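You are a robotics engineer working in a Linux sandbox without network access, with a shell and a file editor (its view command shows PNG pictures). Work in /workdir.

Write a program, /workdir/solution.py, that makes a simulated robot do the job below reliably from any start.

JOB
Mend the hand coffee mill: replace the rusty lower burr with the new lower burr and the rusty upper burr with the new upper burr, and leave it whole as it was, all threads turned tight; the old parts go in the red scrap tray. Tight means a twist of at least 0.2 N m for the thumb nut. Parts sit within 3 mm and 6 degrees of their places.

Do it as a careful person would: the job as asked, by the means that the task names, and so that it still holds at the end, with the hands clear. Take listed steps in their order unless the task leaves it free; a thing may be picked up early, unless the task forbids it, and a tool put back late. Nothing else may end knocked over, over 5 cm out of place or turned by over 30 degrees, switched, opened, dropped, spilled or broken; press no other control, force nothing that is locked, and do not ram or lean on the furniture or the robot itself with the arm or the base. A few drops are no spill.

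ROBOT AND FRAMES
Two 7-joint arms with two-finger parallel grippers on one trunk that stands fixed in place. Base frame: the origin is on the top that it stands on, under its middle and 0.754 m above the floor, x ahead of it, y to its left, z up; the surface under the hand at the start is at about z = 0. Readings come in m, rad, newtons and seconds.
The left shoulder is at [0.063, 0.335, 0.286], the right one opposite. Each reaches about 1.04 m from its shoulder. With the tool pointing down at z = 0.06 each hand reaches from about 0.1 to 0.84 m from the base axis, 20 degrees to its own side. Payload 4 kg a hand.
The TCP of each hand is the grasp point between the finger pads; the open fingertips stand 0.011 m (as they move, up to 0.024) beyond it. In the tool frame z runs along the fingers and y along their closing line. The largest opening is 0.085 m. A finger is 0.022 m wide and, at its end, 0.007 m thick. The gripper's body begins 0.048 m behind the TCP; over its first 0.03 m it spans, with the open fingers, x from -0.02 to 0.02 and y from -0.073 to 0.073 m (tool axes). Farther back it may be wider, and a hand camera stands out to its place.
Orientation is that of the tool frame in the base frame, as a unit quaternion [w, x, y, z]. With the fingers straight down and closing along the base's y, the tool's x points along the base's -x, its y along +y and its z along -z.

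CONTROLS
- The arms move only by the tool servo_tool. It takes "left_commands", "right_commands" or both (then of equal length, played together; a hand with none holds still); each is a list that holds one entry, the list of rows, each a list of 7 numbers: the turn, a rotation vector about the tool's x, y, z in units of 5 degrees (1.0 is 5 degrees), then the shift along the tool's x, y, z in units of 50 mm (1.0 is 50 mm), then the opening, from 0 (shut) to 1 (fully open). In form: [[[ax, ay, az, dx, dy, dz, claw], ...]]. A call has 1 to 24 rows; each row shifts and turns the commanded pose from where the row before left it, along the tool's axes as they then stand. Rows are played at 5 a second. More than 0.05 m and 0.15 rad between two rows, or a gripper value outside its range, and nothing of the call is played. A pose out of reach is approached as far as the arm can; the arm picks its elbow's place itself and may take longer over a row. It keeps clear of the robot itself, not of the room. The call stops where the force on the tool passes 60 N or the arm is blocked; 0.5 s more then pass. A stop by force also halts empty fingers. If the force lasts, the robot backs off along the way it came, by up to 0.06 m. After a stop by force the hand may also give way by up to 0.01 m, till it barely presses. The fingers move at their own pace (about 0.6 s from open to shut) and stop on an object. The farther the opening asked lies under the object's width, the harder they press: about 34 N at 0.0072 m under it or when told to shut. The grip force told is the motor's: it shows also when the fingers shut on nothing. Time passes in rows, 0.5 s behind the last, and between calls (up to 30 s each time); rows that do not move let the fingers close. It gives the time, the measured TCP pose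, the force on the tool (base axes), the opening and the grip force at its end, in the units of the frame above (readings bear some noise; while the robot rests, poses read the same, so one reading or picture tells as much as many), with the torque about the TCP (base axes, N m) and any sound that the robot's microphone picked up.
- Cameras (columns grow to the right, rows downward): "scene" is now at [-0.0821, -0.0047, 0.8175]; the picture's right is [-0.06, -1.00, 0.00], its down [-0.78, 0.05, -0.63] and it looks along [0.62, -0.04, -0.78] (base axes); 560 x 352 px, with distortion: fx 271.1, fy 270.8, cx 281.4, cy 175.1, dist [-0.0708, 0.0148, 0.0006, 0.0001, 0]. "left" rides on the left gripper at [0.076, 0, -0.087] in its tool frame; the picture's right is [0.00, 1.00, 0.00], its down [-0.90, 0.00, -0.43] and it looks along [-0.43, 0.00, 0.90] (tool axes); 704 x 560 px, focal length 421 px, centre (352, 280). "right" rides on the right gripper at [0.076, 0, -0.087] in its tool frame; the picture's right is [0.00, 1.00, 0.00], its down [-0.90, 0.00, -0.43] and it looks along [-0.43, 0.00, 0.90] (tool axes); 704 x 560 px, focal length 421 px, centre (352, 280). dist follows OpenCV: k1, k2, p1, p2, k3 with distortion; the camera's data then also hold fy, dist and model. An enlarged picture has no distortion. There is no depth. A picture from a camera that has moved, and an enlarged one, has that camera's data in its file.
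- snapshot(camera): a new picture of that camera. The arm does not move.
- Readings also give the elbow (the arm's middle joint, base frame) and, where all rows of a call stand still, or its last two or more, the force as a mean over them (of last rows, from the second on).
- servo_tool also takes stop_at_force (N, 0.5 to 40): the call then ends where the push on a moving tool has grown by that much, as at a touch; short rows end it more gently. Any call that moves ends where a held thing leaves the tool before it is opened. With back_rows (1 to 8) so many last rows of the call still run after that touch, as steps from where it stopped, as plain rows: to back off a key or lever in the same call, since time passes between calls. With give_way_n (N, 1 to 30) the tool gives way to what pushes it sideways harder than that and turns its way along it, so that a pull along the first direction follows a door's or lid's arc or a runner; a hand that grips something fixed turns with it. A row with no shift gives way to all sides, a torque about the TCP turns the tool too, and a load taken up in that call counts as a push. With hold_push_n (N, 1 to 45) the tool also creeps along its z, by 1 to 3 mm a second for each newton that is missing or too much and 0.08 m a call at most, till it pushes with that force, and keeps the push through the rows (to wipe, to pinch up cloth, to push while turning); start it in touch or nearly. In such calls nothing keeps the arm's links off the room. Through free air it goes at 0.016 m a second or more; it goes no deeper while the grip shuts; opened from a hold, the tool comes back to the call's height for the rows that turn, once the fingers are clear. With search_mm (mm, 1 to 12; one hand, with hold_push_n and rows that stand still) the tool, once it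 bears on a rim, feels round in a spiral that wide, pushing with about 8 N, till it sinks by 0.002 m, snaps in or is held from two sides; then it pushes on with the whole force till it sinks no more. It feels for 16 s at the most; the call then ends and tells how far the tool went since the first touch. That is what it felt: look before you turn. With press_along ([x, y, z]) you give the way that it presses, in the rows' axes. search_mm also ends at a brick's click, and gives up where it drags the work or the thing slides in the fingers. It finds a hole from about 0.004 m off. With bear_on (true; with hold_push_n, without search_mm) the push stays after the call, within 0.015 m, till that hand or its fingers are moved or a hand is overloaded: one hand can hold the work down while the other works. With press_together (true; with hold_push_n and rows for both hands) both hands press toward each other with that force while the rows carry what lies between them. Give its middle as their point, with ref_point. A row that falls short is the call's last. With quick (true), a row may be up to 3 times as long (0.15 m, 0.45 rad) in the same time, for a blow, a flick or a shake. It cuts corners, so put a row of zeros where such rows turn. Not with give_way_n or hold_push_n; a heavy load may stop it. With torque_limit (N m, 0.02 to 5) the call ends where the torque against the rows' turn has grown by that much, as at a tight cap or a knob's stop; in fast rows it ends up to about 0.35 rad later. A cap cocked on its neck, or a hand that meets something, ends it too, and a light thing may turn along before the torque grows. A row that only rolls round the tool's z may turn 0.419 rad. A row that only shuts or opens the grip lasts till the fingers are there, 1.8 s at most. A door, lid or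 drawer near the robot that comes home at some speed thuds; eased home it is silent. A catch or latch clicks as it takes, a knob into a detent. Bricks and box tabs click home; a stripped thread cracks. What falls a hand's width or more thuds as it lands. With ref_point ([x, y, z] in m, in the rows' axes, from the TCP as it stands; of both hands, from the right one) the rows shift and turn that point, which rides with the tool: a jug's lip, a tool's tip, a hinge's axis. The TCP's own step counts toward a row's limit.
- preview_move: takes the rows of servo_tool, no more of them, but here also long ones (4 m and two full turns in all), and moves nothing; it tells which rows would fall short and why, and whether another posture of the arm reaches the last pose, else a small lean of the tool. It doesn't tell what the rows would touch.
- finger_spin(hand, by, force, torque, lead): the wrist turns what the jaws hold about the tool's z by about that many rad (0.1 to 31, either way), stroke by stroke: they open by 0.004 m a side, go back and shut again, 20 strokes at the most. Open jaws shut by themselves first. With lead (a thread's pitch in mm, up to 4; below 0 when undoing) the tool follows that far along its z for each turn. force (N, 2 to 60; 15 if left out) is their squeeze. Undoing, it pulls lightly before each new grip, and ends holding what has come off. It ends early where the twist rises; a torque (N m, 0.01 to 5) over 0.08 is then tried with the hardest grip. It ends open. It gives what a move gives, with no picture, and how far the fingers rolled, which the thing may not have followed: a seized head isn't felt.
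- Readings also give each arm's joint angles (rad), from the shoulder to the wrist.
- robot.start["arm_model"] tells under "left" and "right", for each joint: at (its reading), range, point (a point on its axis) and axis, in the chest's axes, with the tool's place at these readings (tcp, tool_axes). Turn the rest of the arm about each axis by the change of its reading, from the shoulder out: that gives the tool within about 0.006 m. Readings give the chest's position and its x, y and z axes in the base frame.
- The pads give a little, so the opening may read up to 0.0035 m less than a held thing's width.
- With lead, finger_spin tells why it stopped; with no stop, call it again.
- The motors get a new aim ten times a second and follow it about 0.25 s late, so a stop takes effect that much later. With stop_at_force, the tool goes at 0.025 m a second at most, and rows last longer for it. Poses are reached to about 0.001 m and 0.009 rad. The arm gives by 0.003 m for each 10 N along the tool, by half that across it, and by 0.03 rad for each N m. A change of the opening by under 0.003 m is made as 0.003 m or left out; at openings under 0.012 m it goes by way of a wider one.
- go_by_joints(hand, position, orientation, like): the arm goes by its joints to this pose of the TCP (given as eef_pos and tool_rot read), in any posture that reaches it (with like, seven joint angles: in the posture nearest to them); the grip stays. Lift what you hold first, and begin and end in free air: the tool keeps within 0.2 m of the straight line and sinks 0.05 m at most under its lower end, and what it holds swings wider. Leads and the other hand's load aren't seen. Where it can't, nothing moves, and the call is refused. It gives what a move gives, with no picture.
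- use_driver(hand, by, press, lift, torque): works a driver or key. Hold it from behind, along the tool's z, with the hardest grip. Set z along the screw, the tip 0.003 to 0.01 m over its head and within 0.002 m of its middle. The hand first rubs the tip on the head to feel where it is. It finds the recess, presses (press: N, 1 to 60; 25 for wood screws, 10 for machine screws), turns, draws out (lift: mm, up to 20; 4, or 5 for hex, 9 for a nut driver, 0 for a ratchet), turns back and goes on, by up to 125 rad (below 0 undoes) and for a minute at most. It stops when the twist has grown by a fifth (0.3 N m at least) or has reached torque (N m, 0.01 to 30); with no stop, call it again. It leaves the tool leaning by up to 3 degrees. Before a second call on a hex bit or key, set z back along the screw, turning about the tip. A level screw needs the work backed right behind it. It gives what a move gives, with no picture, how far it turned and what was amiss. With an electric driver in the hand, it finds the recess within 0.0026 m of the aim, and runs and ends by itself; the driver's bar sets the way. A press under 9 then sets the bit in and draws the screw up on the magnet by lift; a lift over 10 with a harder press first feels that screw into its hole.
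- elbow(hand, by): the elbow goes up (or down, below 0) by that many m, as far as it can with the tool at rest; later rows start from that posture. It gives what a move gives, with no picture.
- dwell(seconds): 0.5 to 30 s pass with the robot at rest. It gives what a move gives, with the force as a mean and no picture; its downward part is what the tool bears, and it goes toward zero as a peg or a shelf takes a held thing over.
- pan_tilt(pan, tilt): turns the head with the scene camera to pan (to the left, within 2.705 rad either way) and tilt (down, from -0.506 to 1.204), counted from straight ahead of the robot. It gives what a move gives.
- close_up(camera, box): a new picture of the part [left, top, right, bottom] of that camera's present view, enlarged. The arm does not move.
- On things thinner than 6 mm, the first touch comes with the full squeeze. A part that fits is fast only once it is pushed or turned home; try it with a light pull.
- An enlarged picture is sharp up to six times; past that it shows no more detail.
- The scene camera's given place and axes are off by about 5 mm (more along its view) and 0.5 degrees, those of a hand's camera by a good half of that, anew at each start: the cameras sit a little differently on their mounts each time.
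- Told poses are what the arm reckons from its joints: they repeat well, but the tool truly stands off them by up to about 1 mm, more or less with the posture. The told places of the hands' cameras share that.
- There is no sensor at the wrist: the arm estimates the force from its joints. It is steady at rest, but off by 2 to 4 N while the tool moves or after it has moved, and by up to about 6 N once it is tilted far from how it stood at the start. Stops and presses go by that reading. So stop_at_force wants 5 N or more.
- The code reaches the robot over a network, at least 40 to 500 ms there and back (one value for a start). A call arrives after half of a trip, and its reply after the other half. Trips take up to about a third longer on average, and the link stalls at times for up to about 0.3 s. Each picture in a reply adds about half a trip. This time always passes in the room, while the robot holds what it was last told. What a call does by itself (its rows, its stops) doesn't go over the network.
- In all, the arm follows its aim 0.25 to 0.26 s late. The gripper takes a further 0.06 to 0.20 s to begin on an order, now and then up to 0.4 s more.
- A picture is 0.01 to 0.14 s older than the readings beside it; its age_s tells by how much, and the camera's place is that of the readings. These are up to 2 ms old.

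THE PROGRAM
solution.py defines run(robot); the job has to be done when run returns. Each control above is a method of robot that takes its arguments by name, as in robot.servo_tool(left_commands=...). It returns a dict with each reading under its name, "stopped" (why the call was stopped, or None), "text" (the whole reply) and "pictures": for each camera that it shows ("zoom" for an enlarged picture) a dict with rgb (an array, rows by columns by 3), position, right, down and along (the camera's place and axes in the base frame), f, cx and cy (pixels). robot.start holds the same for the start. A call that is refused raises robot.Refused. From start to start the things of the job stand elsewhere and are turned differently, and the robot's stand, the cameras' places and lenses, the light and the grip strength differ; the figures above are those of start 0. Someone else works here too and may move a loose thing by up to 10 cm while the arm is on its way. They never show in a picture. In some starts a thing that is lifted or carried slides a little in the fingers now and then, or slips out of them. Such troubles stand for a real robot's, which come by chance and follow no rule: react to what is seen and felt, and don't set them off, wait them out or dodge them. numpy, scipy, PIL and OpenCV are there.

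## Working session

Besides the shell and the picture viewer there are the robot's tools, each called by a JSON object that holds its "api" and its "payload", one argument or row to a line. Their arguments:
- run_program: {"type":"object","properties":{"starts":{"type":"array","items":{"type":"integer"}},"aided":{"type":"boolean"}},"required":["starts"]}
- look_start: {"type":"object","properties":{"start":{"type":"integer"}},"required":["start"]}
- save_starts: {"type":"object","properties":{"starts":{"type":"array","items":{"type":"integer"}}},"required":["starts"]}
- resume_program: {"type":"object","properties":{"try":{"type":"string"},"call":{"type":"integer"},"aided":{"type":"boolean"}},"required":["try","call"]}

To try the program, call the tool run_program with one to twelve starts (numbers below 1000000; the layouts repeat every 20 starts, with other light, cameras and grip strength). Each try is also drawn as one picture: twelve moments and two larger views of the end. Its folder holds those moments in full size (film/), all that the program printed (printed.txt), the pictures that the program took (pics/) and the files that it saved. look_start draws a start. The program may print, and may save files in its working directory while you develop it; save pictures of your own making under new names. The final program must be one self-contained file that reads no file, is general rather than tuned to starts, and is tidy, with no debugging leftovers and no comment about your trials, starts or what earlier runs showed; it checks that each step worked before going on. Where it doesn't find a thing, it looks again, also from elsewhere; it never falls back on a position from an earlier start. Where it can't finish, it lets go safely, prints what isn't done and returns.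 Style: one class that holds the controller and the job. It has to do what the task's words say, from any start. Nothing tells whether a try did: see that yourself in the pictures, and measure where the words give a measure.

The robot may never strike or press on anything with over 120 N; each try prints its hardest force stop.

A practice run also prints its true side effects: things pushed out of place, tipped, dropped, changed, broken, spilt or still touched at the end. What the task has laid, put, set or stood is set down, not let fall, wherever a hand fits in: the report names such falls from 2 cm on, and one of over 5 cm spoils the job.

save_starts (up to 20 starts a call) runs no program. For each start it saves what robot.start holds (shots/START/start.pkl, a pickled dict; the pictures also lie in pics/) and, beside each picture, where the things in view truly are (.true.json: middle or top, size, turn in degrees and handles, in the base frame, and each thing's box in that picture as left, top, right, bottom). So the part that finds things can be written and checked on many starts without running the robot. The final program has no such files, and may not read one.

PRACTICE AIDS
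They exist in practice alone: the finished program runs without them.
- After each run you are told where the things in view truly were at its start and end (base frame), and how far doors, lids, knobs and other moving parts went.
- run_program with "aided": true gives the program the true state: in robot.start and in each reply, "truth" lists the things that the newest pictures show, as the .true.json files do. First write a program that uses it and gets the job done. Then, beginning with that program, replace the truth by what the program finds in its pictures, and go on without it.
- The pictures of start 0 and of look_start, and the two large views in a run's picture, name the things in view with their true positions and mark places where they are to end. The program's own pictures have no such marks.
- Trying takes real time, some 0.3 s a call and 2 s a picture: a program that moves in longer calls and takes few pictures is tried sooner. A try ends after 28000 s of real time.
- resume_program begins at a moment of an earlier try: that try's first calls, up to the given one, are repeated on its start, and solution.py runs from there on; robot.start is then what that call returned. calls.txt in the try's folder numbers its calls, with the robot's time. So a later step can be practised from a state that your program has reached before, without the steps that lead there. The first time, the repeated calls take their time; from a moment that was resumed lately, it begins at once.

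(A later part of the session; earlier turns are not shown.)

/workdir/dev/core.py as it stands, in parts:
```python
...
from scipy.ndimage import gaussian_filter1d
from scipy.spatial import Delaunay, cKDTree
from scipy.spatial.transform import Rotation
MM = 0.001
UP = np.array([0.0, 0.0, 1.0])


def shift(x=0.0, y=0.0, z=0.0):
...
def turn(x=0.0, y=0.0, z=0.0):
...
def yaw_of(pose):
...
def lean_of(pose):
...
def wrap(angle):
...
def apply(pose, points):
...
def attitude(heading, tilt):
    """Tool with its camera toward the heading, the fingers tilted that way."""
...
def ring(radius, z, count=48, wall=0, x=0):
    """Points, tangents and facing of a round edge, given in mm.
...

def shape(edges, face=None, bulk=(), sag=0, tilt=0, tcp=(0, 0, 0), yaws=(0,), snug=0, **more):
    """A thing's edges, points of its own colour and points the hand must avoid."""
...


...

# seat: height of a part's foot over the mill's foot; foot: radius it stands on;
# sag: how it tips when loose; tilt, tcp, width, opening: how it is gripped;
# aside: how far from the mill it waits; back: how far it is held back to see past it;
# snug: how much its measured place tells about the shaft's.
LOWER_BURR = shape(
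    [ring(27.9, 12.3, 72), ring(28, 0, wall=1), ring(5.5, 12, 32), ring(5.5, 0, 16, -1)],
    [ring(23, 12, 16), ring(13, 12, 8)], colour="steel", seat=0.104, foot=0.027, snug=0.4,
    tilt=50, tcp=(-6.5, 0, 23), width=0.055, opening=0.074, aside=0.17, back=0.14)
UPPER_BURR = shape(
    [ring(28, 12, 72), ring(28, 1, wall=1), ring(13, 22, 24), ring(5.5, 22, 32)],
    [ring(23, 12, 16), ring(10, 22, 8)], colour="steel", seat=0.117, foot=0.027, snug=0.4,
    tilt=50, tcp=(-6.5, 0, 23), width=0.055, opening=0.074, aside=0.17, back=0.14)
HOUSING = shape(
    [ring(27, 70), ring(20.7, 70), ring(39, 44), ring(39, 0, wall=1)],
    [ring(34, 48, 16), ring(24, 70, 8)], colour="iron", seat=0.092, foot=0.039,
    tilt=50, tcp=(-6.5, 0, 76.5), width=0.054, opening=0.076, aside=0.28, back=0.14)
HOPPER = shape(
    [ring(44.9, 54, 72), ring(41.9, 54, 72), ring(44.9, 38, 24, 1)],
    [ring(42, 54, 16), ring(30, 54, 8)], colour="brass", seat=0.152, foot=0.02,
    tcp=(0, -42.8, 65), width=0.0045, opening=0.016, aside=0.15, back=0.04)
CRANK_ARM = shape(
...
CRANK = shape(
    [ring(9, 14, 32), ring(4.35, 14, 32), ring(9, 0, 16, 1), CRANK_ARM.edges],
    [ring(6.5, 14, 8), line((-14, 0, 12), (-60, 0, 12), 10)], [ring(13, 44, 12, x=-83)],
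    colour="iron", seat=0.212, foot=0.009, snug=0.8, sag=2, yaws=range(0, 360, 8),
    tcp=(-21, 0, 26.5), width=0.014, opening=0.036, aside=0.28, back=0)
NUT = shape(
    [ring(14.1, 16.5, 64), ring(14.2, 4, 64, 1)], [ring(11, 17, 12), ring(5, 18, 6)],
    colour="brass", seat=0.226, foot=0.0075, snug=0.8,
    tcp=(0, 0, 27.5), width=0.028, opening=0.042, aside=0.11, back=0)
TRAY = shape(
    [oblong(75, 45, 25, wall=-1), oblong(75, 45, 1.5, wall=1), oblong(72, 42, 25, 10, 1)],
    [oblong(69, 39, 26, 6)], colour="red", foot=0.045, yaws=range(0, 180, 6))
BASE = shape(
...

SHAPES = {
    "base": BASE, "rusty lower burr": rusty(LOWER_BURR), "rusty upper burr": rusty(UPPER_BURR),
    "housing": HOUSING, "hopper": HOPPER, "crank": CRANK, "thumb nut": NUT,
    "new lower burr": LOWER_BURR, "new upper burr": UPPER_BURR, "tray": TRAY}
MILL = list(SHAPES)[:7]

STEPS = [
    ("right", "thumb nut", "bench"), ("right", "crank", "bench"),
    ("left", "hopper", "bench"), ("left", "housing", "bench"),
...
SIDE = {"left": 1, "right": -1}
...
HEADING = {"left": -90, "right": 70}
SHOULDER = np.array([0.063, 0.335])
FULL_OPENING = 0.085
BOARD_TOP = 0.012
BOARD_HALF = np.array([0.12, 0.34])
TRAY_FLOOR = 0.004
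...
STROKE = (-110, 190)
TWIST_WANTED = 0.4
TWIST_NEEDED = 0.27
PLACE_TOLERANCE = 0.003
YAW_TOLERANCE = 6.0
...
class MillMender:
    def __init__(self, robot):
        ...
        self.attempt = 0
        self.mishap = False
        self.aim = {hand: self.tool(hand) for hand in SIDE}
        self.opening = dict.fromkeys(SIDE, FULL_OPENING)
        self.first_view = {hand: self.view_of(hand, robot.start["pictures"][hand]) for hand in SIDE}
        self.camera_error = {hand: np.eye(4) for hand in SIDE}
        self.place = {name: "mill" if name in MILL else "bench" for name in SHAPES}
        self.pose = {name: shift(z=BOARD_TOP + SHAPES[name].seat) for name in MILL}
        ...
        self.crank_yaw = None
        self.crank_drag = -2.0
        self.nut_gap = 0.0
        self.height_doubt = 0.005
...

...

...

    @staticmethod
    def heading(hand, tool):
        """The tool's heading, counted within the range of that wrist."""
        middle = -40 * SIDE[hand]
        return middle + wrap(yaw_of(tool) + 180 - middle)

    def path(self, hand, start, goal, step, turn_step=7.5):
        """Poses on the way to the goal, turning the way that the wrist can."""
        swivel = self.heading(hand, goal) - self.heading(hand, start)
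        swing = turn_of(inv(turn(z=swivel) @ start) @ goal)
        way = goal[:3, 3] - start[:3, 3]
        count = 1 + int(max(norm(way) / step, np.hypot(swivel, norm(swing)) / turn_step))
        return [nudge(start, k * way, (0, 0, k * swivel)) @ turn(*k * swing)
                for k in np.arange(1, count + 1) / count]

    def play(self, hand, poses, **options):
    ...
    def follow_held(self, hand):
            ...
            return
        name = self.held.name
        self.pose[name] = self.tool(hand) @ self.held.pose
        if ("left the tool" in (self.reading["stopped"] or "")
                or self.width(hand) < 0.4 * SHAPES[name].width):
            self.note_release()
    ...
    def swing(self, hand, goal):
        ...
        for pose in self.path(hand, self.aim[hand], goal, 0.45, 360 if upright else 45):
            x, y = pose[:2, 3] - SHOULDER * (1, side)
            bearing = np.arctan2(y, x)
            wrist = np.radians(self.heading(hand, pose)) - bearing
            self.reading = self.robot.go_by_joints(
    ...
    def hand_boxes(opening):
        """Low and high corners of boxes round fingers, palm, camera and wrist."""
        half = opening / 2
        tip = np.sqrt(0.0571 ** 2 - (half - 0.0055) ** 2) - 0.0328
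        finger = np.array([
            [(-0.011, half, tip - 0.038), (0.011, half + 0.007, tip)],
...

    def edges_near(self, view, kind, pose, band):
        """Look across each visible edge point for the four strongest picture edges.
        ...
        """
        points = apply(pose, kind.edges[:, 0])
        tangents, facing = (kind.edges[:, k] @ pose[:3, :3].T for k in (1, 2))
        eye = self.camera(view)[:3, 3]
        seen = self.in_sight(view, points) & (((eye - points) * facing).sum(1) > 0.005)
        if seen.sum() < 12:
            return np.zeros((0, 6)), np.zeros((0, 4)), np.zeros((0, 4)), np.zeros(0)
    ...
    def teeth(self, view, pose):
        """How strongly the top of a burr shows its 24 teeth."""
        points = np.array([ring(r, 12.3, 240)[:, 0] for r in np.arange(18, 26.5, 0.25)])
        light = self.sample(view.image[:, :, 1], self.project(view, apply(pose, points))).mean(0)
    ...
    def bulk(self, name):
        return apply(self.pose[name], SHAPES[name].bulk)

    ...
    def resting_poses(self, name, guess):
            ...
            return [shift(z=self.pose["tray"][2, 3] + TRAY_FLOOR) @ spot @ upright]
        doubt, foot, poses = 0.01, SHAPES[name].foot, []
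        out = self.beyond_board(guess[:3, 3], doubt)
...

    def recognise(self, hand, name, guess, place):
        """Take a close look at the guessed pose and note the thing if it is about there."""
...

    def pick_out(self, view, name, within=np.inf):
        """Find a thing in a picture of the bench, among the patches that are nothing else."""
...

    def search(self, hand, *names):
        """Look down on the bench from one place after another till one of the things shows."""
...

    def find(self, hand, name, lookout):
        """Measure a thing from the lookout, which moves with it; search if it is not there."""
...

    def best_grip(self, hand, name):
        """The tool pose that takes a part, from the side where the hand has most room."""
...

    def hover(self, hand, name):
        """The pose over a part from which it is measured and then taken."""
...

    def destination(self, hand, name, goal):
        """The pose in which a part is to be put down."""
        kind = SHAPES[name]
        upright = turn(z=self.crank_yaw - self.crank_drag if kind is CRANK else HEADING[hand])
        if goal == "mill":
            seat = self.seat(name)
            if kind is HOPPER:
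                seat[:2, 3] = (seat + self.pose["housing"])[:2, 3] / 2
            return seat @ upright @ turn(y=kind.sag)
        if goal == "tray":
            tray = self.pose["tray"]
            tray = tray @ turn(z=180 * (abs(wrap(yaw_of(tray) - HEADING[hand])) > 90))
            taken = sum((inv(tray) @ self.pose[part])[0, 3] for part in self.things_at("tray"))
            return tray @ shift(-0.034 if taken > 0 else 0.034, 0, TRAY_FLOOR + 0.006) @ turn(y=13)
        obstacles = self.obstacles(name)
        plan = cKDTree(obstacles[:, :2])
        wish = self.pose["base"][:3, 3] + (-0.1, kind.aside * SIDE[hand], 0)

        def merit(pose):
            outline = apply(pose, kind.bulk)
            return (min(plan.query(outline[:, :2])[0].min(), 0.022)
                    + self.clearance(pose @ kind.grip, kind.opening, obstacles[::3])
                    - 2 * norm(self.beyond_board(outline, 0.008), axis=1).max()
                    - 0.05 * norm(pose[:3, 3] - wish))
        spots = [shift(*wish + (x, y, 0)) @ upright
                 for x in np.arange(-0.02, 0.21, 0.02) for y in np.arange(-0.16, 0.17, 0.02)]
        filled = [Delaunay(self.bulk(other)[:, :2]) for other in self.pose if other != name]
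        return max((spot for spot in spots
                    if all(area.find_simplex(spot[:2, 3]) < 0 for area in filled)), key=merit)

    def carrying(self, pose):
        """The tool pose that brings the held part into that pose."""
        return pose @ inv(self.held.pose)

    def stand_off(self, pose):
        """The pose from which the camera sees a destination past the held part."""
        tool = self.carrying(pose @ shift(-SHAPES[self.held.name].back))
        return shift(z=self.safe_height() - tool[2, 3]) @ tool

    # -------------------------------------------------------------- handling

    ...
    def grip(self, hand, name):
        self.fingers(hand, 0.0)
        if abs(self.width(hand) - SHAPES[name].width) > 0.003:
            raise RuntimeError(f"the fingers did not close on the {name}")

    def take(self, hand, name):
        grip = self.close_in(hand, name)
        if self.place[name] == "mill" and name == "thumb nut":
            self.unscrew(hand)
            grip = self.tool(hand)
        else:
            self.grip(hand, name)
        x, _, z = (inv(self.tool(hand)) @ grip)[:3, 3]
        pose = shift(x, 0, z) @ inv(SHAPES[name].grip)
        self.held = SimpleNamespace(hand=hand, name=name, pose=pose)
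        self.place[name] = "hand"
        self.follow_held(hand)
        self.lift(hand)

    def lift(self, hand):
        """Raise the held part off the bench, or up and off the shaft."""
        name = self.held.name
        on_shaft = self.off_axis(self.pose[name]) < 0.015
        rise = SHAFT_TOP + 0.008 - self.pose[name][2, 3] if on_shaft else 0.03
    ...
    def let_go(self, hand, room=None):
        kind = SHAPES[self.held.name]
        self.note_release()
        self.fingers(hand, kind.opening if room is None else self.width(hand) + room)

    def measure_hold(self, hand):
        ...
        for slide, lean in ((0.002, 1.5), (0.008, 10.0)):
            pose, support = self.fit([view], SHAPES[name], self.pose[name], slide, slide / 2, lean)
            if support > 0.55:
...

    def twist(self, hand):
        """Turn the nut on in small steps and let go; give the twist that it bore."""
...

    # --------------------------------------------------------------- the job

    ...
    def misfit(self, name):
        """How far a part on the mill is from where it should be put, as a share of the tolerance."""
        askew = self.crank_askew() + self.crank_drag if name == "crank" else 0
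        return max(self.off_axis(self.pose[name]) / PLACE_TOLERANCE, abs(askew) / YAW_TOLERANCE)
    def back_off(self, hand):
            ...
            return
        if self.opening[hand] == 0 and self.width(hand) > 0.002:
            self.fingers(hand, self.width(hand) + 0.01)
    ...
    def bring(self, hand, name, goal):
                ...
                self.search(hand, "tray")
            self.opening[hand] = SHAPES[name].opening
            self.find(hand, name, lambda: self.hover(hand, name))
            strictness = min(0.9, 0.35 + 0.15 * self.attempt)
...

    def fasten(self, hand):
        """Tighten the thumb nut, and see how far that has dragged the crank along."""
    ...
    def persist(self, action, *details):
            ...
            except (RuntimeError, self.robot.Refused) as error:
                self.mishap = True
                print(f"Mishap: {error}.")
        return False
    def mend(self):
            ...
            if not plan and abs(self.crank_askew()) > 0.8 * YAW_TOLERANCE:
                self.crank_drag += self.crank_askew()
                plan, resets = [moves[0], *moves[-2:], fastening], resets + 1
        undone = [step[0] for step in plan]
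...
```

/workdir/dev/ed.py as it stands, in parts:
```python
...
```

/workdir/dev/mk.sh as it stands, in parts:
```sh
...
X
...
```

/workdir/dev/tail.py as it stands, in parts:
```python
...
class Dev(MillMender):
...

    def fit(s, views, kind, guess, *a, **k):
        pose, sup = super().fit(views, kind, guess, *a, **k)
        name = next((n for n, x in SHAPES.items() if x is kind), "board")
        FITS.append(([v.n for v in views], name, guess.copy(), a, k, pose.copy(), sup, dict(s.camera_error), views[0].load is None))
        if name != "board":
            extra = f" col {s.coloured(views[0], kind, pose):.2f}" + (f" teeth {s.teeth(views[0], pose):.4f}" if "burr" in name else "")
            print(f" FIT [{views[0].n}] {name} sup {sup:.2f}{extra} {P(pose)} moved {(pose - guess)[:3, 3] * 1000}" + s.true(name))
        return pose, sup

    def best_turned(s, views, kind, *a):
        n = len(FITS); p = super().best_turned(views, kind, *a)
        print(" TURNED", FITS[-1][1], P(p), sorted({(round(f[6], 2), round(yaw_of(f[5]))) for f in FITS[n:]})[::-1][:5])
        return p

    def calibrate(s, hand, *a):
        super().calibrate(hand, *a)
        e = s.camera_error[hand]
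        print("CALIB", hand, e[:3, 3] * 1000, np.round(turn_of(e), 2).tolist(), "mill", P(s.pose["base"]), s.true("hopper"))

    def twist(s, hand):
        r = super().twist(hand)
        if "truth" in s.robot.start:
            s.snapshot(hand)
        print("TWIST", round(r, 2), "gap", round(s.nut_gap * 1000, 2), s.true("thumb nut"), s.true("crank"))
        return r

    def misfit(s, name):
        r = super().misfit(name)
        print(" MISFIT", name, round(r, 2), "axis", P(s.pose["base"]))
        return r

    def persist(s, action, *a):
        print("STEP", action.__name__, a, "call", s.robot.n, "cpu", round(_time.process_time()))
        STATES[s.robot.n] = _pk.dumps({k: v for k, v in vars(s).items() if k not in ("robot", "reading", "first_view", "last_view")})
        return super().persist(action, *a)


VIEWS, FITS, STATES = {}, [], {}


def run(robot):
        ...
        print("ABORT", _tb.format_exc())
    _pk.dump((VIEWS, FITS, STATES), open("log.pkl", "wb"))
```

View /tmp/a.png

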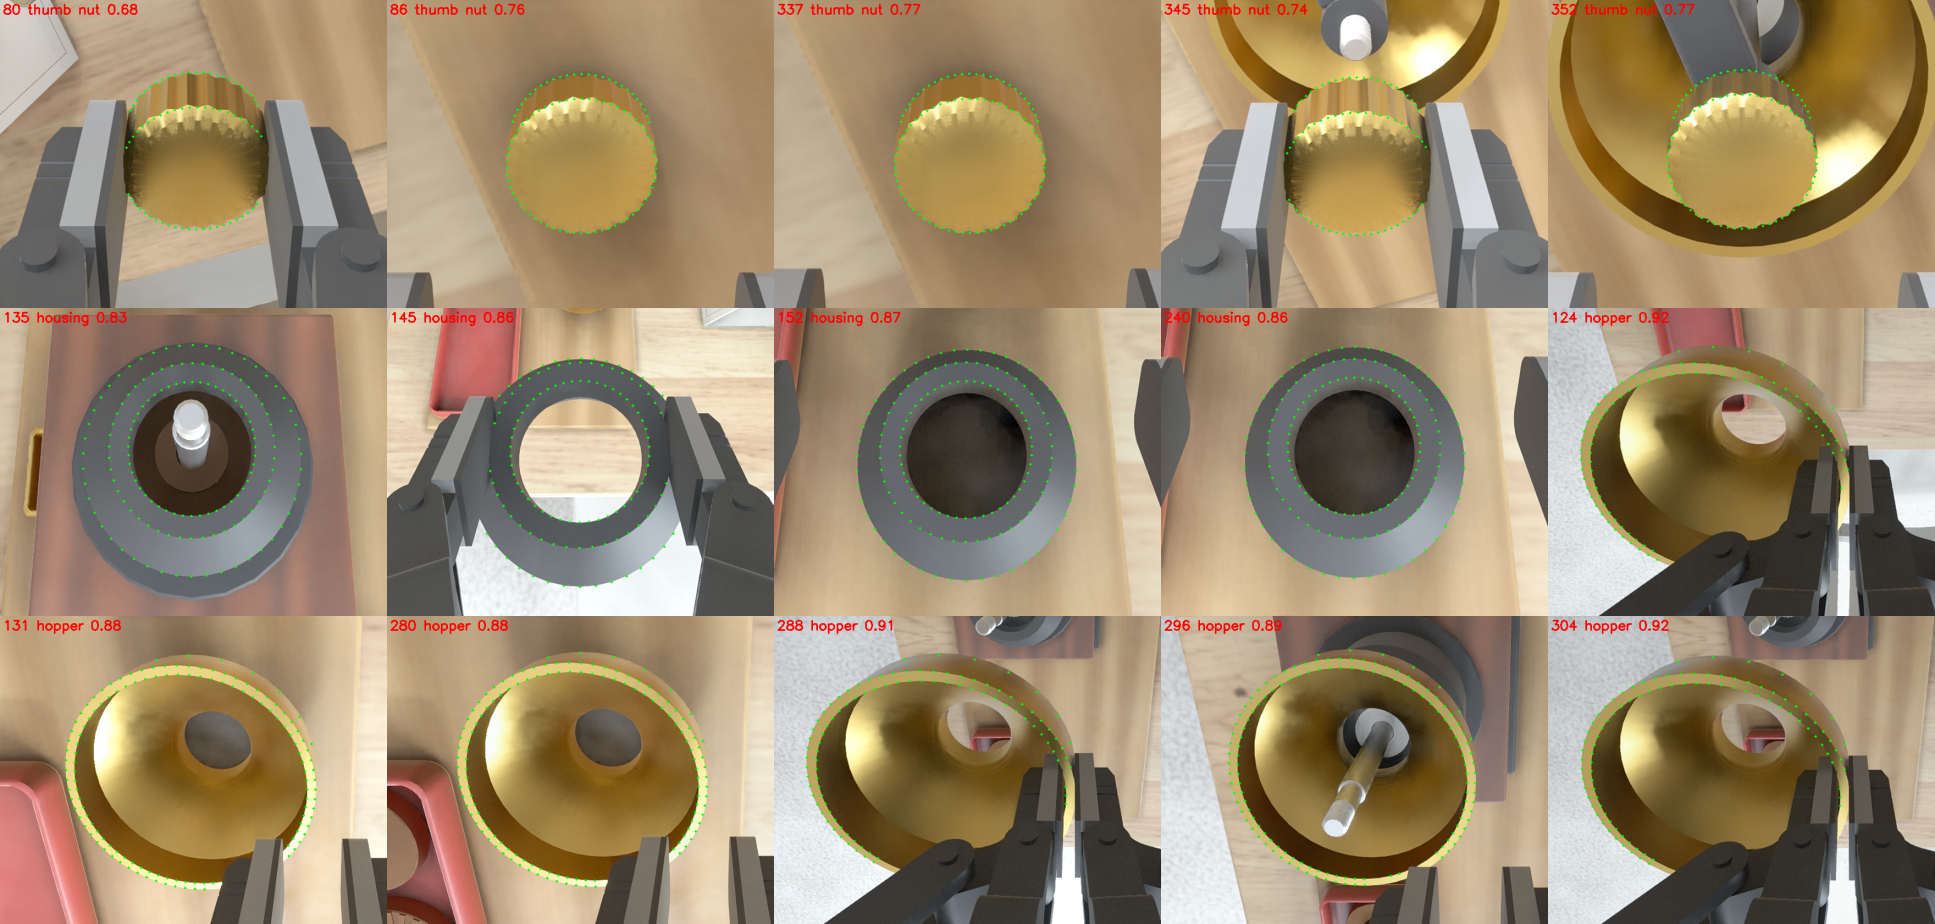

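```bash
cd /workdir/dev && cp core.py core_013.py && python3 - <<'X'
from ed import Ed
e=Ed()
e.rep("from scipy.spatial import Delaunay, cKDTree","from scipy.spatial import ConvexHull, Delaunay, cKDTree")
# ---- shapes
e.between("def shape(edges,","# seat: height",'''def lathe(*profile, x=0):
    """Corners of a round, convex piece with these radii at these heights, in mm."""
    return np.vstack([ring(radius, z, 32, x=x)[:, 0] for radius, z in profile])


def creases(hull):
    """Points along the edges of a convex piece, with the tangent and both faces' normals."""
    for face, neighbours in enumerate(hull.neighbors):
        for other in neighbours[neighbours > face]:
            a, b = hull.points[np.intersect1d(hull.simplices[face], hull.simplices[other])]
            for point in np.linspace(a, b, 3 + int(norm(b - a) / 0.003))[1:-1]:
                yield point, (b - a) / norm(b - a), *hull.equations[[face, other], :3]


def fingertip(opening):
    """How far the fingers reach beyond the TCP."""
    return np.sqrt(0.0571 ** 2 - (opening / 2 - 0.0055) ** 2) - 0.0328


def shape(edges, face=None, bulk=(), sag=0, tilt=0, tcp=(0, 0, 0), yaws=(0,), snug=0, **more):
    """An upright thing's edges, points of its own colour and points the hand must avoid."""
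    sagging = turn(y=-sag)[:3, :3].T
    return SimpleNamespace(
        edges=np.vstack(edges) @ sagging, face=np.vstack(face or edges)[:, 0] @ sagging,
        bulk=np.vstack([*edges, *bulk])[:, 0] @ sagging, sag=sag, yaws=yaws, snug=snug, lean=0,
        grip=shift(*np.multiply(tcp, MM)) @ attitude(0, tilt), hulls=(), lying=np.eye(4), **more)


def varied(kind, **changes):
    return SimpleNamespace(**{**vars(kind), **changes})


def fallen(part, lean=0, pinch=(0, 0, 0), width=0, depth=0, tilt=-40, side=0):
    """The shape of a part that lies with its top leaning toward x, and how it is then gripped."""
    lying = turn(y=lean) @ turn(z=side)
    corners = apply(lying, np.vstack(part.pieces))
    lying = shift(*-corners.mean(0)[:2], -corners[:, 2].min()) @ lying
    hulls = [ConvexHull(apply(lying, piece)) for piece in part.pieces]
    edges = [np.array(list(creases(hull))) for hull in hulls]
    face = np.vstack([0.7 * piece[:, 0] + 0.3 * piece[:, 0].mean(0) for piece in edges[:2]])
    return varied(
        part, lean=lean, lying=lying, hulls=hulls, edges=np.vstack(edges), foot=0.01,
        face=face[::len(face) // 24], bulk=np.vstack([hull.points for hull in hulls]),
        yaws=range(0, 360, 15) if lean % 180 or len(part.yaws) > 1 else (0,),
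        grip=(shift(*apply(lying, np.multiply(pinch, MM))) @ attitude(0, tilt)
              @ shift(z=depth * MM - fingertip(width * MM))),
        width=width * MM, opening=min(width * MM + 0.014, FULL_OPENING))


''')
e.rep('''# snug: how much its measured place tells about the shaft's.
''','''# snug: how much its measured place tells about the shaft's;
# pieces: its convex solids, the first two of its colour; rests: other ways it can lie.
''')
e.rep('''UP = np.array([0.0, 0.0, 1.0])
''','''UP = np.array([0.0, 0.0, 1.0])
FULL_OPENING = 0.085
''')
e.rep('''SHOULDER = np.array([0.063, 0.335])
FULL_OPENING = 0.085
''','''SHOULDER = np.array([0.063, 0.335, 0.286])
UPPER_ARM, FOREARM, WRIST_TO_TCP = 0.42, 0.314, 0.306
''')
e.rep('''aside=0.17, back=0.14)
UPPER_BURR''','''aside=0.17, back=0.14,
    pieces=[lathe((28, 0), (28, 12.3))],
    rests=[(90, (0, 0, 17.5), 55, 11), (180, (0, 0, -5), 55, 11)])
UPPER_BURR''')
e.rep('''aside=0.17, back=0.14)
HOUSING''','''aside=0.17, back=0.14,
    pieces=[lathe((28, 0), (28, 12)), lathe((13, 12), (13, 22))],
    rests=[(90, (0, 0, 17.5), 55, 11), (180, (0, 0, 0), 55, 11)])
HOUSING''')
e.rep('''aside=0.28, back=0.14)''','''aside=0.28, back=0.14,
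    pieces=[lathe((39, 0), (39, 44), (27, 58)), lathe((27, 58), (27, 70))],
    rests=[(90, (0, 0, 71), 54, 11), (180, (0, 0, 5), 78, 12)])''')
e.rep('''aside=0.15, back=0.04)''','''aside=0.15, back=0.04,
    pieces=[lathe((20, 0), (20, 10)), lathe((20, 10), (45, 38), (45, 54))],
    rests=[(57, (0, -42.8, 51), 4.5, 5, -25), (90, (0, -42.8, 52), 4.5, 5),
           (180, (0, 0, -1), 40, 5)])''')
e.rep('''aside=0.28, back=0)''','''aside=0.28, back=0,
    pieces=[lathe((9, 0), (9, 14)),
            np.array([(x, y, z) for x in (-6, -90) for y in (-7, 7) for z in (4, 12)]) * MM,
            lathe((7, 18), (13, 24), (13, 41), (10, 44), x=-83)],
    rests=[(75, (-83, 0, 32), 26, 6.5, -20, side) for side in (-90, 90)])''')
e.rep('''aside=0.11, back=0)''','''aside=0.11, back=0,
    pieces=[lathe((7.5, 0), (7.5, 4)), lathe((14.2, 4), (14.2, 16.5), (11, 18))],
    rests=[(90, (0, 0, 14), 28, 5.5), (180, (0, 0, 5), 28, 5.5)])''')
e.between('SHAPES = {','STEPS = [','''SHAPES = {
    "base": BASE, "rusty lower burr": varied(LOWER_BURR, colour="rust"),
    "rusty upper burr": varied(UPPER_BURR, colour="rust"),
    "housing": HOUSING, "hopper": HOPPER, "crank": CRANK, "thumb nut": NUT,
    "new lower burr": LOWER_BURR, "new upper burr": UPPER_BURR, "tray": TRAY}
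MILL = list(SHAPES)[:7]

''')
e.rep('''TWIST_WANTED = 0.4
TWIST_NEEDED = 0.27
''','''TWISTS = (0.3, 0.4)
''')
e.rep('''        self.mishap = False
        self.aim =''','''        self.mishap = False
        self.upset = False
        self.aim =''')
e.rep('''        self.place = {name: "mill" if''','''        self.shape = dict(SHAPES)
        self.place = {name: "mill" if''')
e.rep('''        self.crank_drag = -2.0
''','')
# ---- moving
e.between('''    @staticmethod
    def heading(hand, tool):''','    def path(','''    @staticmethod
    def from_shoulder(hand, point):
        return point - SHOULDER * (1, SIDE[hand], 1)

    def bearing(self, hand, tool):
        x, y, _ = self.from_shoulder(hand, tool[:3, 3])
        return np.degrees(np.arctan2(y, x))

    def heading(self, hand, tool):
        """The tool's heading, counted within the range of the wrist."""
        middle = self.bearing(hand, tool)
        return middle + wrap(yaw_of(tool) + 180 - middle)

''')
e.rep("or self.width(hand) < 0.4 * SHAPES[name].width):","or self.width(hand) < 0.2 * self.shape[name].width):")
e.rep('''            x, y = pose[:2, 3] - SHOULDER * (1, side)
            bearing = np.arctan2(y, x)
''','''            bearing = np.radians(self.bearing(hand, pose))
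''')
e.rep('''        half = opening / 2
        tip = np.sqrt(0.0571 ** 2 - (half - 0.0055) ** 2) - 0.0328
''','''        half, tip = opening / 2, fingertip(opening)
''')
# ---- seeing
e.rep('''    def edges_near(self''','''    @staticmethod
    def showing(kind, eye):
        """The edge points of a shape that it shows to an eye at that place in its frame."""
        rays = kind.edges[:, 0] - eye
        front = np.einsum("nij,nj->ni", kind.edges[:, 2:], rays) < 0
        sharp = (kind.edges[:, 2] * kind.edges[:, -1]).sum(1) < 0.5
        seen = front.any(1) & (sharp | ~front.all(1)) if kind.hulls else front[:, 0]
        for hull in kind.hulls:
            closing = rays[seen] @ hull.equations[:, :3].T
            meeting = -(hull.equations @ [*eye, 1] + 0.3 * MM) / (closing + 1e-12)
            enter = np.where(closing < 0, meeting, 0).max(1)
            seen[seen.copy()] = enter > np.where(closing > 0, meeting, 1).min(1, initial=1)
        return kind.edges[seen]

    def edges_near(self''')
e.between('''        points = apply(pose, kind.edges[:, 0])
        tangents, facing''','''        if seen.sum() < 12:''','''        edges = self.showing(kind, (inv(pose) @ self.camera(view))[:3, 3])
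        points, tangents = apply(pose, edges[:, 0]), edges[:, 1] @ pose[:3, :3].T
        seen = self.in_sight(view, points)
''')
# ---- where
e.rep("return apply(self.pose[name], SHAPES[name].bulk)","return apply(self.pose[name], self.shape[name].bulk)")
e.rep("doubt, foot, poses = 0.01, SHAPES[name].foot, []","doubt, foot, poses = 0.01, self.shape[name].foot, []")
# ---- finding
e.between("    def recognise(self","    def pick_out(",'''    def looks_like(self, view, name, kind, pose):
        """Whether a shape fitted on the bench has the colour, and a burr the teeth, it should."""
        if name.startswith("new") and kind.lean % 180 == 0:
            toothed = ("lower" in name) == (kind.lean == 0)
            top = kind.bulk[:, 2].max() if kind.lean else 0.012
            if (self.teeth(view, pose @ shift(z=top)) > 0.007) != toothed:
                return False
        return self.coloured(view, kind, pose) > 0.35

    def recognise(self, hand, name, guess, place):
        """Take a close look at the guessed pose and note the thing if it is about there."""
        kind = SHAPES[name]
        view = self.close_up(hand, apply(guess, kind.edges[:, 0]))
        poses = [guess] if place == "mill" else self.resting_poses(name, guess)
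        spin = 4.0 if len(kind.yaws) > 1 else 0.0
        fits = [self.fit([view], kind, p, 0.007, self.height_doubt, 0.2 + lean_of(p) / 8, spin)
                for p in poses]
        pose, support = max(fits, key=lambda fit: fit[1])
        if support < 0.45 or (place == "bench" and not self.looks_like(view, name, kind, pose)):
            return False
        self.note(name, pose, "mill" if place == "mill" else "bench")
        return True

''')
e.rep('''        """How strongly the top of a burr shows its 24 teeth."""
        points = np.array([ring(r, 12.3, 240)''','''        """How strongly the face of a burr that lies in that pose shows 24 teeth."""
        points = np.array([ring(r, 0, 240)''')
e.between("    def search(self","    def find(self",'''    def overviews(self, hand, *first):
        """Pictures of the bench from above, over one place after another."""
        side = SIDE[hand]
        for x, y, heading in (*first, (0.45, 0.12 * side, 0), (0.5, 0.42 * side, -90 * side),
                              (0.5, 0.1 * side, -90 * side), (0.62, 0.2 * side, 0)):
            self.travel(hand, self.viewpoint(hand, np.array([x, y, 0]), heading, 25, 0.52))
            yield self.snapshot(hand)

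    def search(self, hand, *names):
        """Look over the bench till one of the things shows."""
        for view in self.overviews(hand):
            if any(self.pick_out(view, name) for name in names):
                return view
        raise RuntimeError(f"the {names[0]} is nowhere to be seen")

    def how_it_lies(self, views, name, rests):
        """Note the way of lying that the pictures bear out best, if they bear out any."""
        found = []
        for rest in rests:
            spin = 8.0 if len(rest.yaws) > 1 else 0.0
            for guess in self.spots(views[0], rest, BOARD_TOP / 2, 1 + len(rest.yaws) // 2):
                pose, _ = self.fit(views, rest, guess, 0.007, 0.006, 4.0, spin)
                pose, support = self.fit(views, rest, pose, 0.002, 0.002, 4.0, spin)
                if support > 0.4 and self.looks_like(views[0], name, rest, pose):
                    found.append((support, rest, pose))
        if found:
            _, rest, pose = max(found, key=lambda item: item[0])
            self.shape[name] = rest if rest.lean else SHAPES[name]
            self.note(name, pose if rest.lean else pose @ rest.lying, "bench")
        return bool(found)

    def examine(self, hand, name):
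        """Find a part that may have fallen, and see from two sides which way up it lies."""
        part, last = SHAPES[name], self.bulk(name).mean(0)
        rests = [fallen(part, *rest) for rest in ((), *part.rests)]
        room = ring(norm(rests[0].bulk[:, :2], axis=1).max() / MM + 15, 15)[:, 0]
        for view in self.overviews(hand, (*last[:2], HEADING[hand])):
            spots = [spot[:3, 3] for rest in rests for spot in self.spots(view, rest, BOARD_TOP / 2)]
            known = [self.pose[other][:3, 3] for other in self.pose if other not in (name, "tray")]
            for spot in sorted(spots, key=lambda spot: norm(spot - last)):
                if norm(known - spot, axis=1).min() < 0.025 or norm(self.beyond_board(spot)) > 0.15:
                    continue
                known.append(spot)
                views = []
                for tilt in (25, 55):
                    self.travel(hand, self.viewpoint(hand, spot, HEADING[hand], tilt, 0.48))
                    views.append(self.close_up(hand, spot + room))
                if self.how_it_lies(views, name, rests):
                    return
        raise RuntimeError(f"the {name} is nowhere to be seen")

''')
# ---- planning
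e.between("    def best_grip(self","    def hover(self",'''    def strain(self, hand, tool):
        """How far a pose is beyond what the arm reaches with ease."""
        wrist = self.from_shoulder(hand, apply(tool, -WRIST_TO_TCP * UP))
        span = np.clip(norm(wrist), 0.28, 0.7)
        droop = np.arccos((span ** 2 + FOREARM ** 2 - UPPER_ARM ** 2) / (2 * span * FOREARM))
        hinge = np.cross(UP, wrist)
        forearm = Rotation.from_rotvec(droop * hinge / norm(hinge)).apply(wrist / norm(wrist))
        bend = np.arccos(np.clip(forearm @ tool[:3, 2], -1, 1))
        return abs(norm(wrist) - span) + 0.1 * max(0, bend - 1.9)

    def ease(self, hand, tool, opening, obstacles):
        return self.clearance(tool, opening, obstacles) - self.strain(hand, tool)

    def best_grip(self, hand, name):
        """The tool pose that takes a part most easily; later attempts favour other sides."""
        kind, pose = self.shape[name], self.pose[name]
        if len(kind.yaws) > 1:
            return pose @ kind.grip
        pose = pose @ turn(z=-yaw_of(pose))
        if self.place[name] != "bench":
            return pose @ turn(z=HEADING[hand]) @ kind.grip
        obstacles = self.obstacles(name)
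        favoured = HEADING[hand] * min(1, 1.6 - 0.3 * self.attempt)

        def merit(heading):
            ease = self.ease(hand, pose @ turn(z=heading) @ kind.grip, kind.opening, obstacles)
            return ease - 0.00002 * abs(heading - favoured)
        return pose @ turn(z=max(range(-130, 131, 5), key=merit)) @ kind.grip

''')
e.between("    def destination(self","    def carrying(self",'''    def destination(self, hand, name, goal):
        """The pose in which the held part is to be put down."""
        kind = self.shape[name]
        upright = turn(z=self.crank_yaw if kind is CRANK else HEADING[hand])
        if goal == "mill":
            seat = self.seat(name)
            if kind is HOPPER:
                seat[:2, 3] = (seat + self.pose["housing"])[:2, 3] / 2
            return seat @ upright @ turn(y=kind.sag)
        if goal == "tray":
            tray = self.pose["tray"]
            tray = tray @ turn(z=180 * (abs(wrap(yaw_of(tray) - HEADING[hand])) > 90))
            taken = sum((inv(tray) @ self.pose[part])[0, 3] for part in self.things_at("tray"))
            return tray @ shift(-0.034 if taken > 0 else 0.034, 0, TRAY_FLOOR + 0.006) @ turn(y=13)
        yaws = range(0, 360, 45) if self.upset else [0]
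        return self.free_spot(hand, name, [upright @ turn(z=yaw) for yaw in yaws])

    def free_spot(self, hand, name, attitudes):
        """A pose on the board where the held part and all loose ones are easy to take."""
        kind, obstacles = self.shape[name], self.obstacles(name)
        plan = cKDTree(obstacles[:, :2])
        wish = self.pose["base"][:3, 3] + (-0.08, kind.aside * SIDE[hand], 0)
        grips = [(self.best_grip(hand, other), SHAPES[other].opening)
                 for other in self.things_at("bench") if other != "tray"]
        filled = [Delaunay(self.bulk(other)[:, :2]) for other in self.pose if other != name]
        spots = [shift(*wish + (x, y, 0))
                 for x in np.arange(-0.04, 0.19, 0.02) for y in np.arange(-0.16, 0.17, 0.02)]
        spots = [s for s in spots if all(area.find_simplex(s[:2, 3]) < 0 for area in filled)]

        def room(pose):
            outline = apply(pose, kind.bulk)
            return (min(plan.query(outline[:, :2])[0].min(), 0.022)
                    - 2 * norm(self.beyond_board(outline, 0.008), axis=1).max()
                    - 0.05 * norm(pose[:3, 3] - wish))

        def merit(pose):
            return (room(pose) + sum(self.clearance(*grip, apply(pose, kind.bulk)) for grip in grips)
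                    + min(self.ease(hand, tool, kind.opening, obstacles[::3])
                          for tool in (self.carrying(pose), pose @ kind.grip)))
        roomy = [pose for turned in attitudes
                 for pose in sorted((spot @ turned for spot in spots), key=room)[-40:]]
        return max(roomy, key=merit)

''')
# ---- handling
e.rep("if abs(self.width(hand) - SHAPES[name].width) > 0.003:","if abs(self.width(hand) - self.shape[name].width) > 0.0036:")
e.between("    def take(self","    def lift(self",'''    def take(self, hand, name):
        """Grip and lift a part. A toppled one is to be put down a quarter turn nearer upright."""
        grip = self.close_in(hand, name)
        if self.place[name] == "mill" and name == "thumb nut":
            self.unscrew(hand)
            grip = self.tool(hand)
        else:
            self.grip(hand, name)
        x, _, z = (inv(self.tool(hand)) @ grip)[:3, 3]
        kind, part = self.shape[name], SHAPES[name]
        self.shape[name] = fallen(part, *part.rests[-2]) if kind.lean == 180 else part
        pose = shift(x, 0, z) @ inv(kind.grip) @ kind.lying @ inv(self.shape[name].lying)
        self.held = SimpleNamespace(hand=hand, name=name, pose=pose)
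        self.place[name] = "hand"
        self.follow_held(hand)
        self.lift(hand)

''')
e.rep('''        kind = SHAPES[self.held.name]
        self.note_release()
        self.fingers(hand, kind.opening if room is None else self.width(hand) + room)''','''        kind = self.shape[self.held.name]
        self.note_release()
        self.fingers(hand, self.width(hand) + (room or kind.opening - kind.width))''')
e.rep('''        name = self.held.name
        view = self.close_up(hand, self.bulk(name))''','''        name = self.held.name
        kind, view = self.shape[name], self.close_up(hand, self.bulk(name))''')
e.rep("self.fit([view], SHAPES[name], self.pose[name], slide, slide / 2, lean)","self.fit([view], kind, self.pose[name], slide, slide / 2, lean)")
# ---- nut
e.between("    def twist(self","    # --------------------------------------------------------------- the job",'''    def bears(self, hand, twist):
        """Turn the nut on slowly and let go; tell whether it bore that twist."""
        self.reading = self.robot.finger_spin(
            hand=hand, by=1.5, force=30, torque=twist, lead=THREAD_PITCH / MM)
        self.aim[hand], self.opening[hand] = self.tool(hand), NUT.opening
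        return "torque asked for" in self.reading["text"]

    def tighten(self, hand):
        """Run the nut down its thread in long strokes and turn it tight."""
        self.close_in(hand, "thumb nut")
        for _ in range(10):
            stopped = not self.stroke(hand, *STROKE[::-1], torque_limit=0.3)
            if (stopped or not self.nut_gap) and all(self.bears(hand, twist) for twist in TWISTS):
                return
        raise RuntimeError("the thumb nut does not get tight")

''')
# ---- job
e.rep('''askew = self.crank_askew() + self.crank_drag if''','''askew = self.crank_askew() if''')
e.rep('''        if self.opening[hand] == 0 and self.width(hand) > 0.002:''','''        if self.opening[hand] == 0:''')
e.between('''            self.opening[hand] = SHAPES[name].opening
            self.find''','''    def fasten(''','''            if self.upset and self.place[name] != "mill":
                self.examine(hand, name)
            self.upset = self.shape[name] is not SHAPES[name]
            self.opening[hand] = self.shape[name].opening
            if not self.upset:
                self.find(hand, name, lambda: self.hover(hand, name))
                strictness = min(0.9, 0.35 + 0.15 * self.attempt)
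                if self.place[name] == goal and (goal != "mill" or self.misfit(name) < strictness):
                    return True
            self.take(hand, name)
        self.put(hand, name, "bench" if self.upset else goal)
        return False

''')
e.rep('''                self.mishap = True
''','''                self.mishap = self.upset = True
''')
e.rep('''                self.crank_drag += self.crank_askew()
''','')
e.save()
X
python3 -m pyflakes core.py; python3 - <<'X'
import sys; sys.path.insert(0,'/workdir/dev')
from off import *
for n,p in SHAPES.items():
    if hasattr(p,'rests'):
        for r in ((),*p.rests):
            t=time.time(); k=fallen(p,*r); 
            print(n,k.lean,k.edges.shape,len(m.showing(k,np.array([0.05,0,0.45]))),k.face.shape,k.grip[:3,3]*1000,'%.2f'%(time.time()-t))
AM=Fake.start['arm_model']['right']; P=np.array(AM['point']); print(norm(P[3]-P[1]),norm(P[5]-P[3]),norm(AM['tcp']-P[5]),P)
X
```

```text
rusty lower burr 0 (1230, 4, 3) 94 (25, 3) [15.45  0.   18.41] 0.03
rusty lower burr 90 (1230, 4, 3) 106 (25, 3) [17.07  0.   34.81] 0.03
rusty lower burr 180 (1230, 4, 3) 94 (25, 3) [ 5.72  0.   24.11] 0.03
rusty upper burr 0 (1932, 4, 3) 148 (25, 3) [15.45  0.   18.41] 0.05
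rusty upper burr 90 (1932, 4, 3) 152 (25, 3) [11.72  0.   34.81] 0.05
rusty upper burr 180 (1926, 4, 3) 94 (25, 3) [ 5.72  0.   28.81] 0.04
housing 0 (3776, 4, 3) 220 (25, 3) [15.45  0.   18.41] 0.08
housing 90 (3767, 4, 3) 200 (25, 3) [30.85 -0.   45.97] 0.07
housing 180 (3776, 4, 3) 144 (25, 3) [ 0.93 -0.   66.1 ] 0.08
hopper 0 (3365, 4, 3) 120 (25, 3) [15.45  0.   18.41] 0.08
hopper 57 (3365, 4, 3) 218 (25, 3) [ 32.1  -42.8   62.23] 0.07
hopper 90 (3365, 4, 3) 234 (25, 3) [ 41.95 -42.8   59.71] 0.08
hopper 180 (3365, 4, 3) 204 (25, 3) [11.2   0.   68.35] 0.08
crank 0 (2008, 4, 3) 128 (25, 3) [70.49  0.   18.41] 0.05
crank 75 (2008, 4, 3) 202 (25, 3) [14.73 27.96 33.24] 0.05
crank 75 (2008, 4, 3) 202 (25, 3) [ 14.73 -27.96  33.24] 0.06
thumb nut 0 (1332, 4, 3) 56 (25, 3) [15.45  0.   18.41] 0.04
thumb nut 90 (1332, 4, 3) 82 (25, 3) [17.18  0.   28.11] 0.04
thumb nut 180 (1332, 4, 3) 106 (25, 3) [11.68  0.   26.91] 0.04
new lower burr 0 (1230, 4, 3) 94 (25, 3) [15.45  0.   18.41] 0.03
new lower burr 90 (1230, 4, 3) 106 (25, 3) [17.07  0.   34.81] 0.02
new lower burr 180 (1230, 4, 3) 94 (25, 3) [ 5.72  0.   24.11] 0.03
new upper burr 0 (1932, 4, 3) 148 (25, 3) [15.45  0.   18.41] 0.04
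new upper burr 90 (1932, 4, 3) 152 (25, 3) [11.72  0.   34.81] 0.04
new upper burr 180 (1926, 4, 3) 94 (25, 3) [ 5.72  0.   28.81] 0.04
0.42081637325560417 0.3143292700338294 0.3095010985440924 [[ 0.06 -0.33 -0.13]
 [ 0.06 -0.33  0.  ]
 [ 0.08 -0.33  0.21]
 [ 0.1  -0.32  0.42]
 [ 0.26 -0.2   0.44]
 [ 0.35 -0.14  0.44]
 [ 0.35 -0.14  0.28]]
python3.13: No module named pyflakes
```

```bash
cd /workdir/dev && python3 - <<'X'
from ed import Ed
e=Ed('/workdir/dev/tail.py')
e.between("    def fit(s,","    def best_turned",'''    def fit(s, views, kind, guess, *a, **k):
        pose, sup = super().fit(views, kind, guess, *a, **k)
        if kind.hulls:
            s.cands.append((round(sup, 2), kind.lean, round(yaw_of(pose))))
            return pose, sup
        name = next((n for n, x in SHAPES.items() if x is kind), "board")
        FITS.append(([v.n for v in views], name, guess.copy(), a, k, pose.copy(), sup, dict(s.camera_error), views[0].load is None))
        if name != "board":
            extra = f" col {s.coloured(views[0], kind, pose):.2f}" + (f" teeth {s.teeth(views[0], pose @ shift(z=0.012)):.4f}" if "burr" in name else "")
            print(f" FIT [{views[0].n}] {name} sup {sup:.2f}{extra} {P(pose)} moved {(pose - guess)[:3, 3] * 1000}" + s.true(name))
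        return pose, sup

    cands = []

    def how_it_lies(s, views, name, rests):
        s.cands = []
        t = _time.process_time()
        r = super().how_it_lies(views, name, rests)
        best = {}
        for c in sorted(s.cands):
            best[c[1]] = c
        LIES.append(([v.n for v in views], name, dict(s.camera_error)))
        print(f"LIES [{views[0].n}] {name} {r} {s.shape[name].lean} {P(s.pose[name])} {list(best.values())} cpu {_time.process_time() - t:.0f}" + s.true(name))
        return r

    def abuse(s, hand, name, mode, rng):
        """Test rig: pick a part off the bench and let it go tilted."""
        part = SHAPES[name]
        s.stand_by(OTHER[hand])
        pinch = {"thumb nut": ((0, 0, 14), 28, 5.5), "hopper": ((0, -42.8, 52), 4.5, 5), "housing": ((0, 0, 71), 54, 11)}.get(name, ((0, 0, 17.5), 55, 11))
        if name == "crank":
            drop = turn(x=rng.choice([-50, 50])) @ attitude(0, 0)
        elif mode == "flip" or name == "thumb nut":
            s.shape[name] = fallen(part, 0, *pinch)
            drop = attitude(0, 100 if mode == "flip" else 48)
        else:
            drop = attitude(0, 55 if name == "hopper" else -39)
        s.opening[hand] = s.shape[name].opening
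        s.take(hand, name)
        at = s.bulk(name).mean(0)
        obstacles = s.obstacles(name)
        for _ in range(500):
            tool = turn(z=rng.uniform(-180, 180)) @ drop
            pts = apply(tool @ s.held.pose, np.vstack(part.pieces))
            tool = shift(*at[:2] - pts.mean(0)[:2] + rng.uniform(-0.03, 0.03, 2), BOARD_TOP + 0.003 - pts[:, 2].min()) @ tool
            while s.clearance(tool, s.width(hand) + 0.02, np.array([[5.0, 5, 5]])) < 0.0149:
                tool = shift(z=0.005) @ tool
            if mode == "flip":
                tool = shift(z=0.03) @ tool
            pts = apply(tool @ s.held.pose, np.vstack(part.pieces))
            if s.ease(hand, tool, 0.06, obstacles) > 0.0145 and cKDTree(obstacles[:, :2]).query(pts[:, :2])[0].min() > 0.012:
                break
        else:
            print("NO DROP POSE")
            return
        s.travel(hand, tool)
        s.let_go(hand, 0.02)
        print("DROPPED", name, mode, P(tool))

    def torture(s, skip=0):
        rng = np.random.default_rng(int(abs(s.robot.start["left_eef_pos"][0]) * 1e4))
        s.persist(s.survey)
        for hand, name in [step[:2] for step in STEPS[:4]] + [("right", str(rng.choice(["new lower burr", "new upper burr"])))]:
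            if not s.persist(s.bring, hand, name, "bench"):
                return
            try:
                s.abuse(hand, name, str(rng.choice(["side", "flip"], p=[0.3, 0.7] if "burr" in name else [0.55, 0.45])), rng)
            except (RuntimeError, s.robot.Refused) as error:
                print("ABUSE FAILED", error)
                s.shape[name] = SHAPES[name]
            s.mishap = s.upset = True
            print("RECOVERED", name, s.persist(s.bring, hand, name, "bench"), s.true(name))
            if s.held:
                return

''')
e.between("    def twist(s, hand):","    def misfit",'''    def bears(s, hand, twist):
        r = super().bears(hand, twist)
        text = [x[:70] for x in s.reading["text"].split("\\n") if x.startswith(("fingers", "stopped"))]
        if "truth" in s.robot.start:
            s.snapshot(hand)
        print("TWIST", twist, r, text, "gap", round(s.nut_gap * 1000, 2), [(s.robot.truth.get(k) or {}).get("yaw") for k in ("thumb nut", "mill crank")])
        return r

''')
e.rep("VIEWS, FITS, STATES = {}, [], {}","VIEWS, FITS, STATES, LIES = {}, [], {}, []")
e.rep('''    _pk.dump((VIEWS, FITS, STATES), open("log.pkl", "wb"))''','''    STATES["lies"] = LIES
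    _pk.dump((VIEWS, FITS, STATES), open("log.pkl", "wb"))''')
e.rep('''"first_view", "last_view")''','''"first_view", "last_view", "shape")''')
e.save()
X
./mk.sh 'globals().update(ATTEMPTS=5); m.torture()'; cat ../runs/014_start12/printed.txt | tail -3
python3 - <<'X'
import sys; sys.path.insert(0,'/workdir/dev')
from off import *
r=Run('013_start3')
k=sorted(r.states); print(k)
vars(m).update(pickle.loads(r.states[k[-2]]))
m.reading=Fake.start
v=[r.view(312),r.view(322)]
name='crank'; part=SHAPES[name]
rests=[fallen(part,*x) for x in ((),*part.rests)]
t=time.time(); print(m.how_it_lies(v,name,rests),time.time()-t,m.shape[name].lean,m.pose[name])
def draw2(v,kind,pose,txt=''):
    im=draw(v,[],txt)
    P=apply(pose,m.showing(kind,(inv(pose)@m.camera(v))[:3,3])[:,0])
    for p in m.project(v,P[m.in_sight(v,P)]): cv2.circle(im,(int(p[0]*8),int(p[1]*8)),10,(0,255,0),-1,cv2.LINE_AA,3)
    return im
sheet([draw2(x,m.shape[name],m.pose[name]) for x in v+[r.view(327)]],3,0.9)
g=m.best_grip('right',name); print(g, m.strain('right',g), m.clearance(g,0.04,m.obstacles(name)))
kind=m.shape[name]; m.shape[name]=part
m.held=SimpleNamespace(hand='right',name=name,pose=inv(kind.grip)@kind.lying); m.upset=True; m.place[name]='hand'
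t=time.time(); d=m.destination('right',name,'bench'); print(d, m.carrying(d),time.time()-t)
X
```

```text
spin 0.5 ['fingers rolled: 0.506', 'strokes: 2', 'stopped: the twist at the wrist rose to the torque asked for'] [('thumb', 72.0), ('mill ', 92.0), ('coffe', 90.0)] 912.2
fast 0.44 [] 0.03 [('thumb', 70.0), ('mill ', 92.0), ('coffe', 90.0)]
fast 0.54 [] 0.05 [('thumb', 69.0), ('mill ', 92.0), ('coffe', 90.0)]
[0, 53, 90, 107, 135, 156, 176, 196, 220, 241, 262, 296, 359]
True 6.871281385421753 75 [[ 1.    0.    0.08  0.34]
 [-0.    1.    0.   -0.27]
 [-0.08 -0.    1.   -0.01]
 [ 0.    0.    0.    1.  ]]
[[ 0.91 -0.   -0.42  0.35]
 [-0.   -1.   -0.   -0.24]
 [-0.42  0.   -0.91  0.03]
 [ 0.    0.    0.    1.  ]] 0.0 0.00975471937407564
[[ 1.    0.01  0.    0.52]
 [-0.01  1.    0.   -0.31]
 [ 0.    0.    1.    0.01]
 [ 0.    0.    0.    1.  ]] [[ 0.    1.    0.01  0.43]
 [ 0.57 -0.01  0.82 -0.32]
 [ 0.82  0.   -0.57  0.05]
 [ 0.    0.    0.    1.  ]] 1.5452332496643066
```

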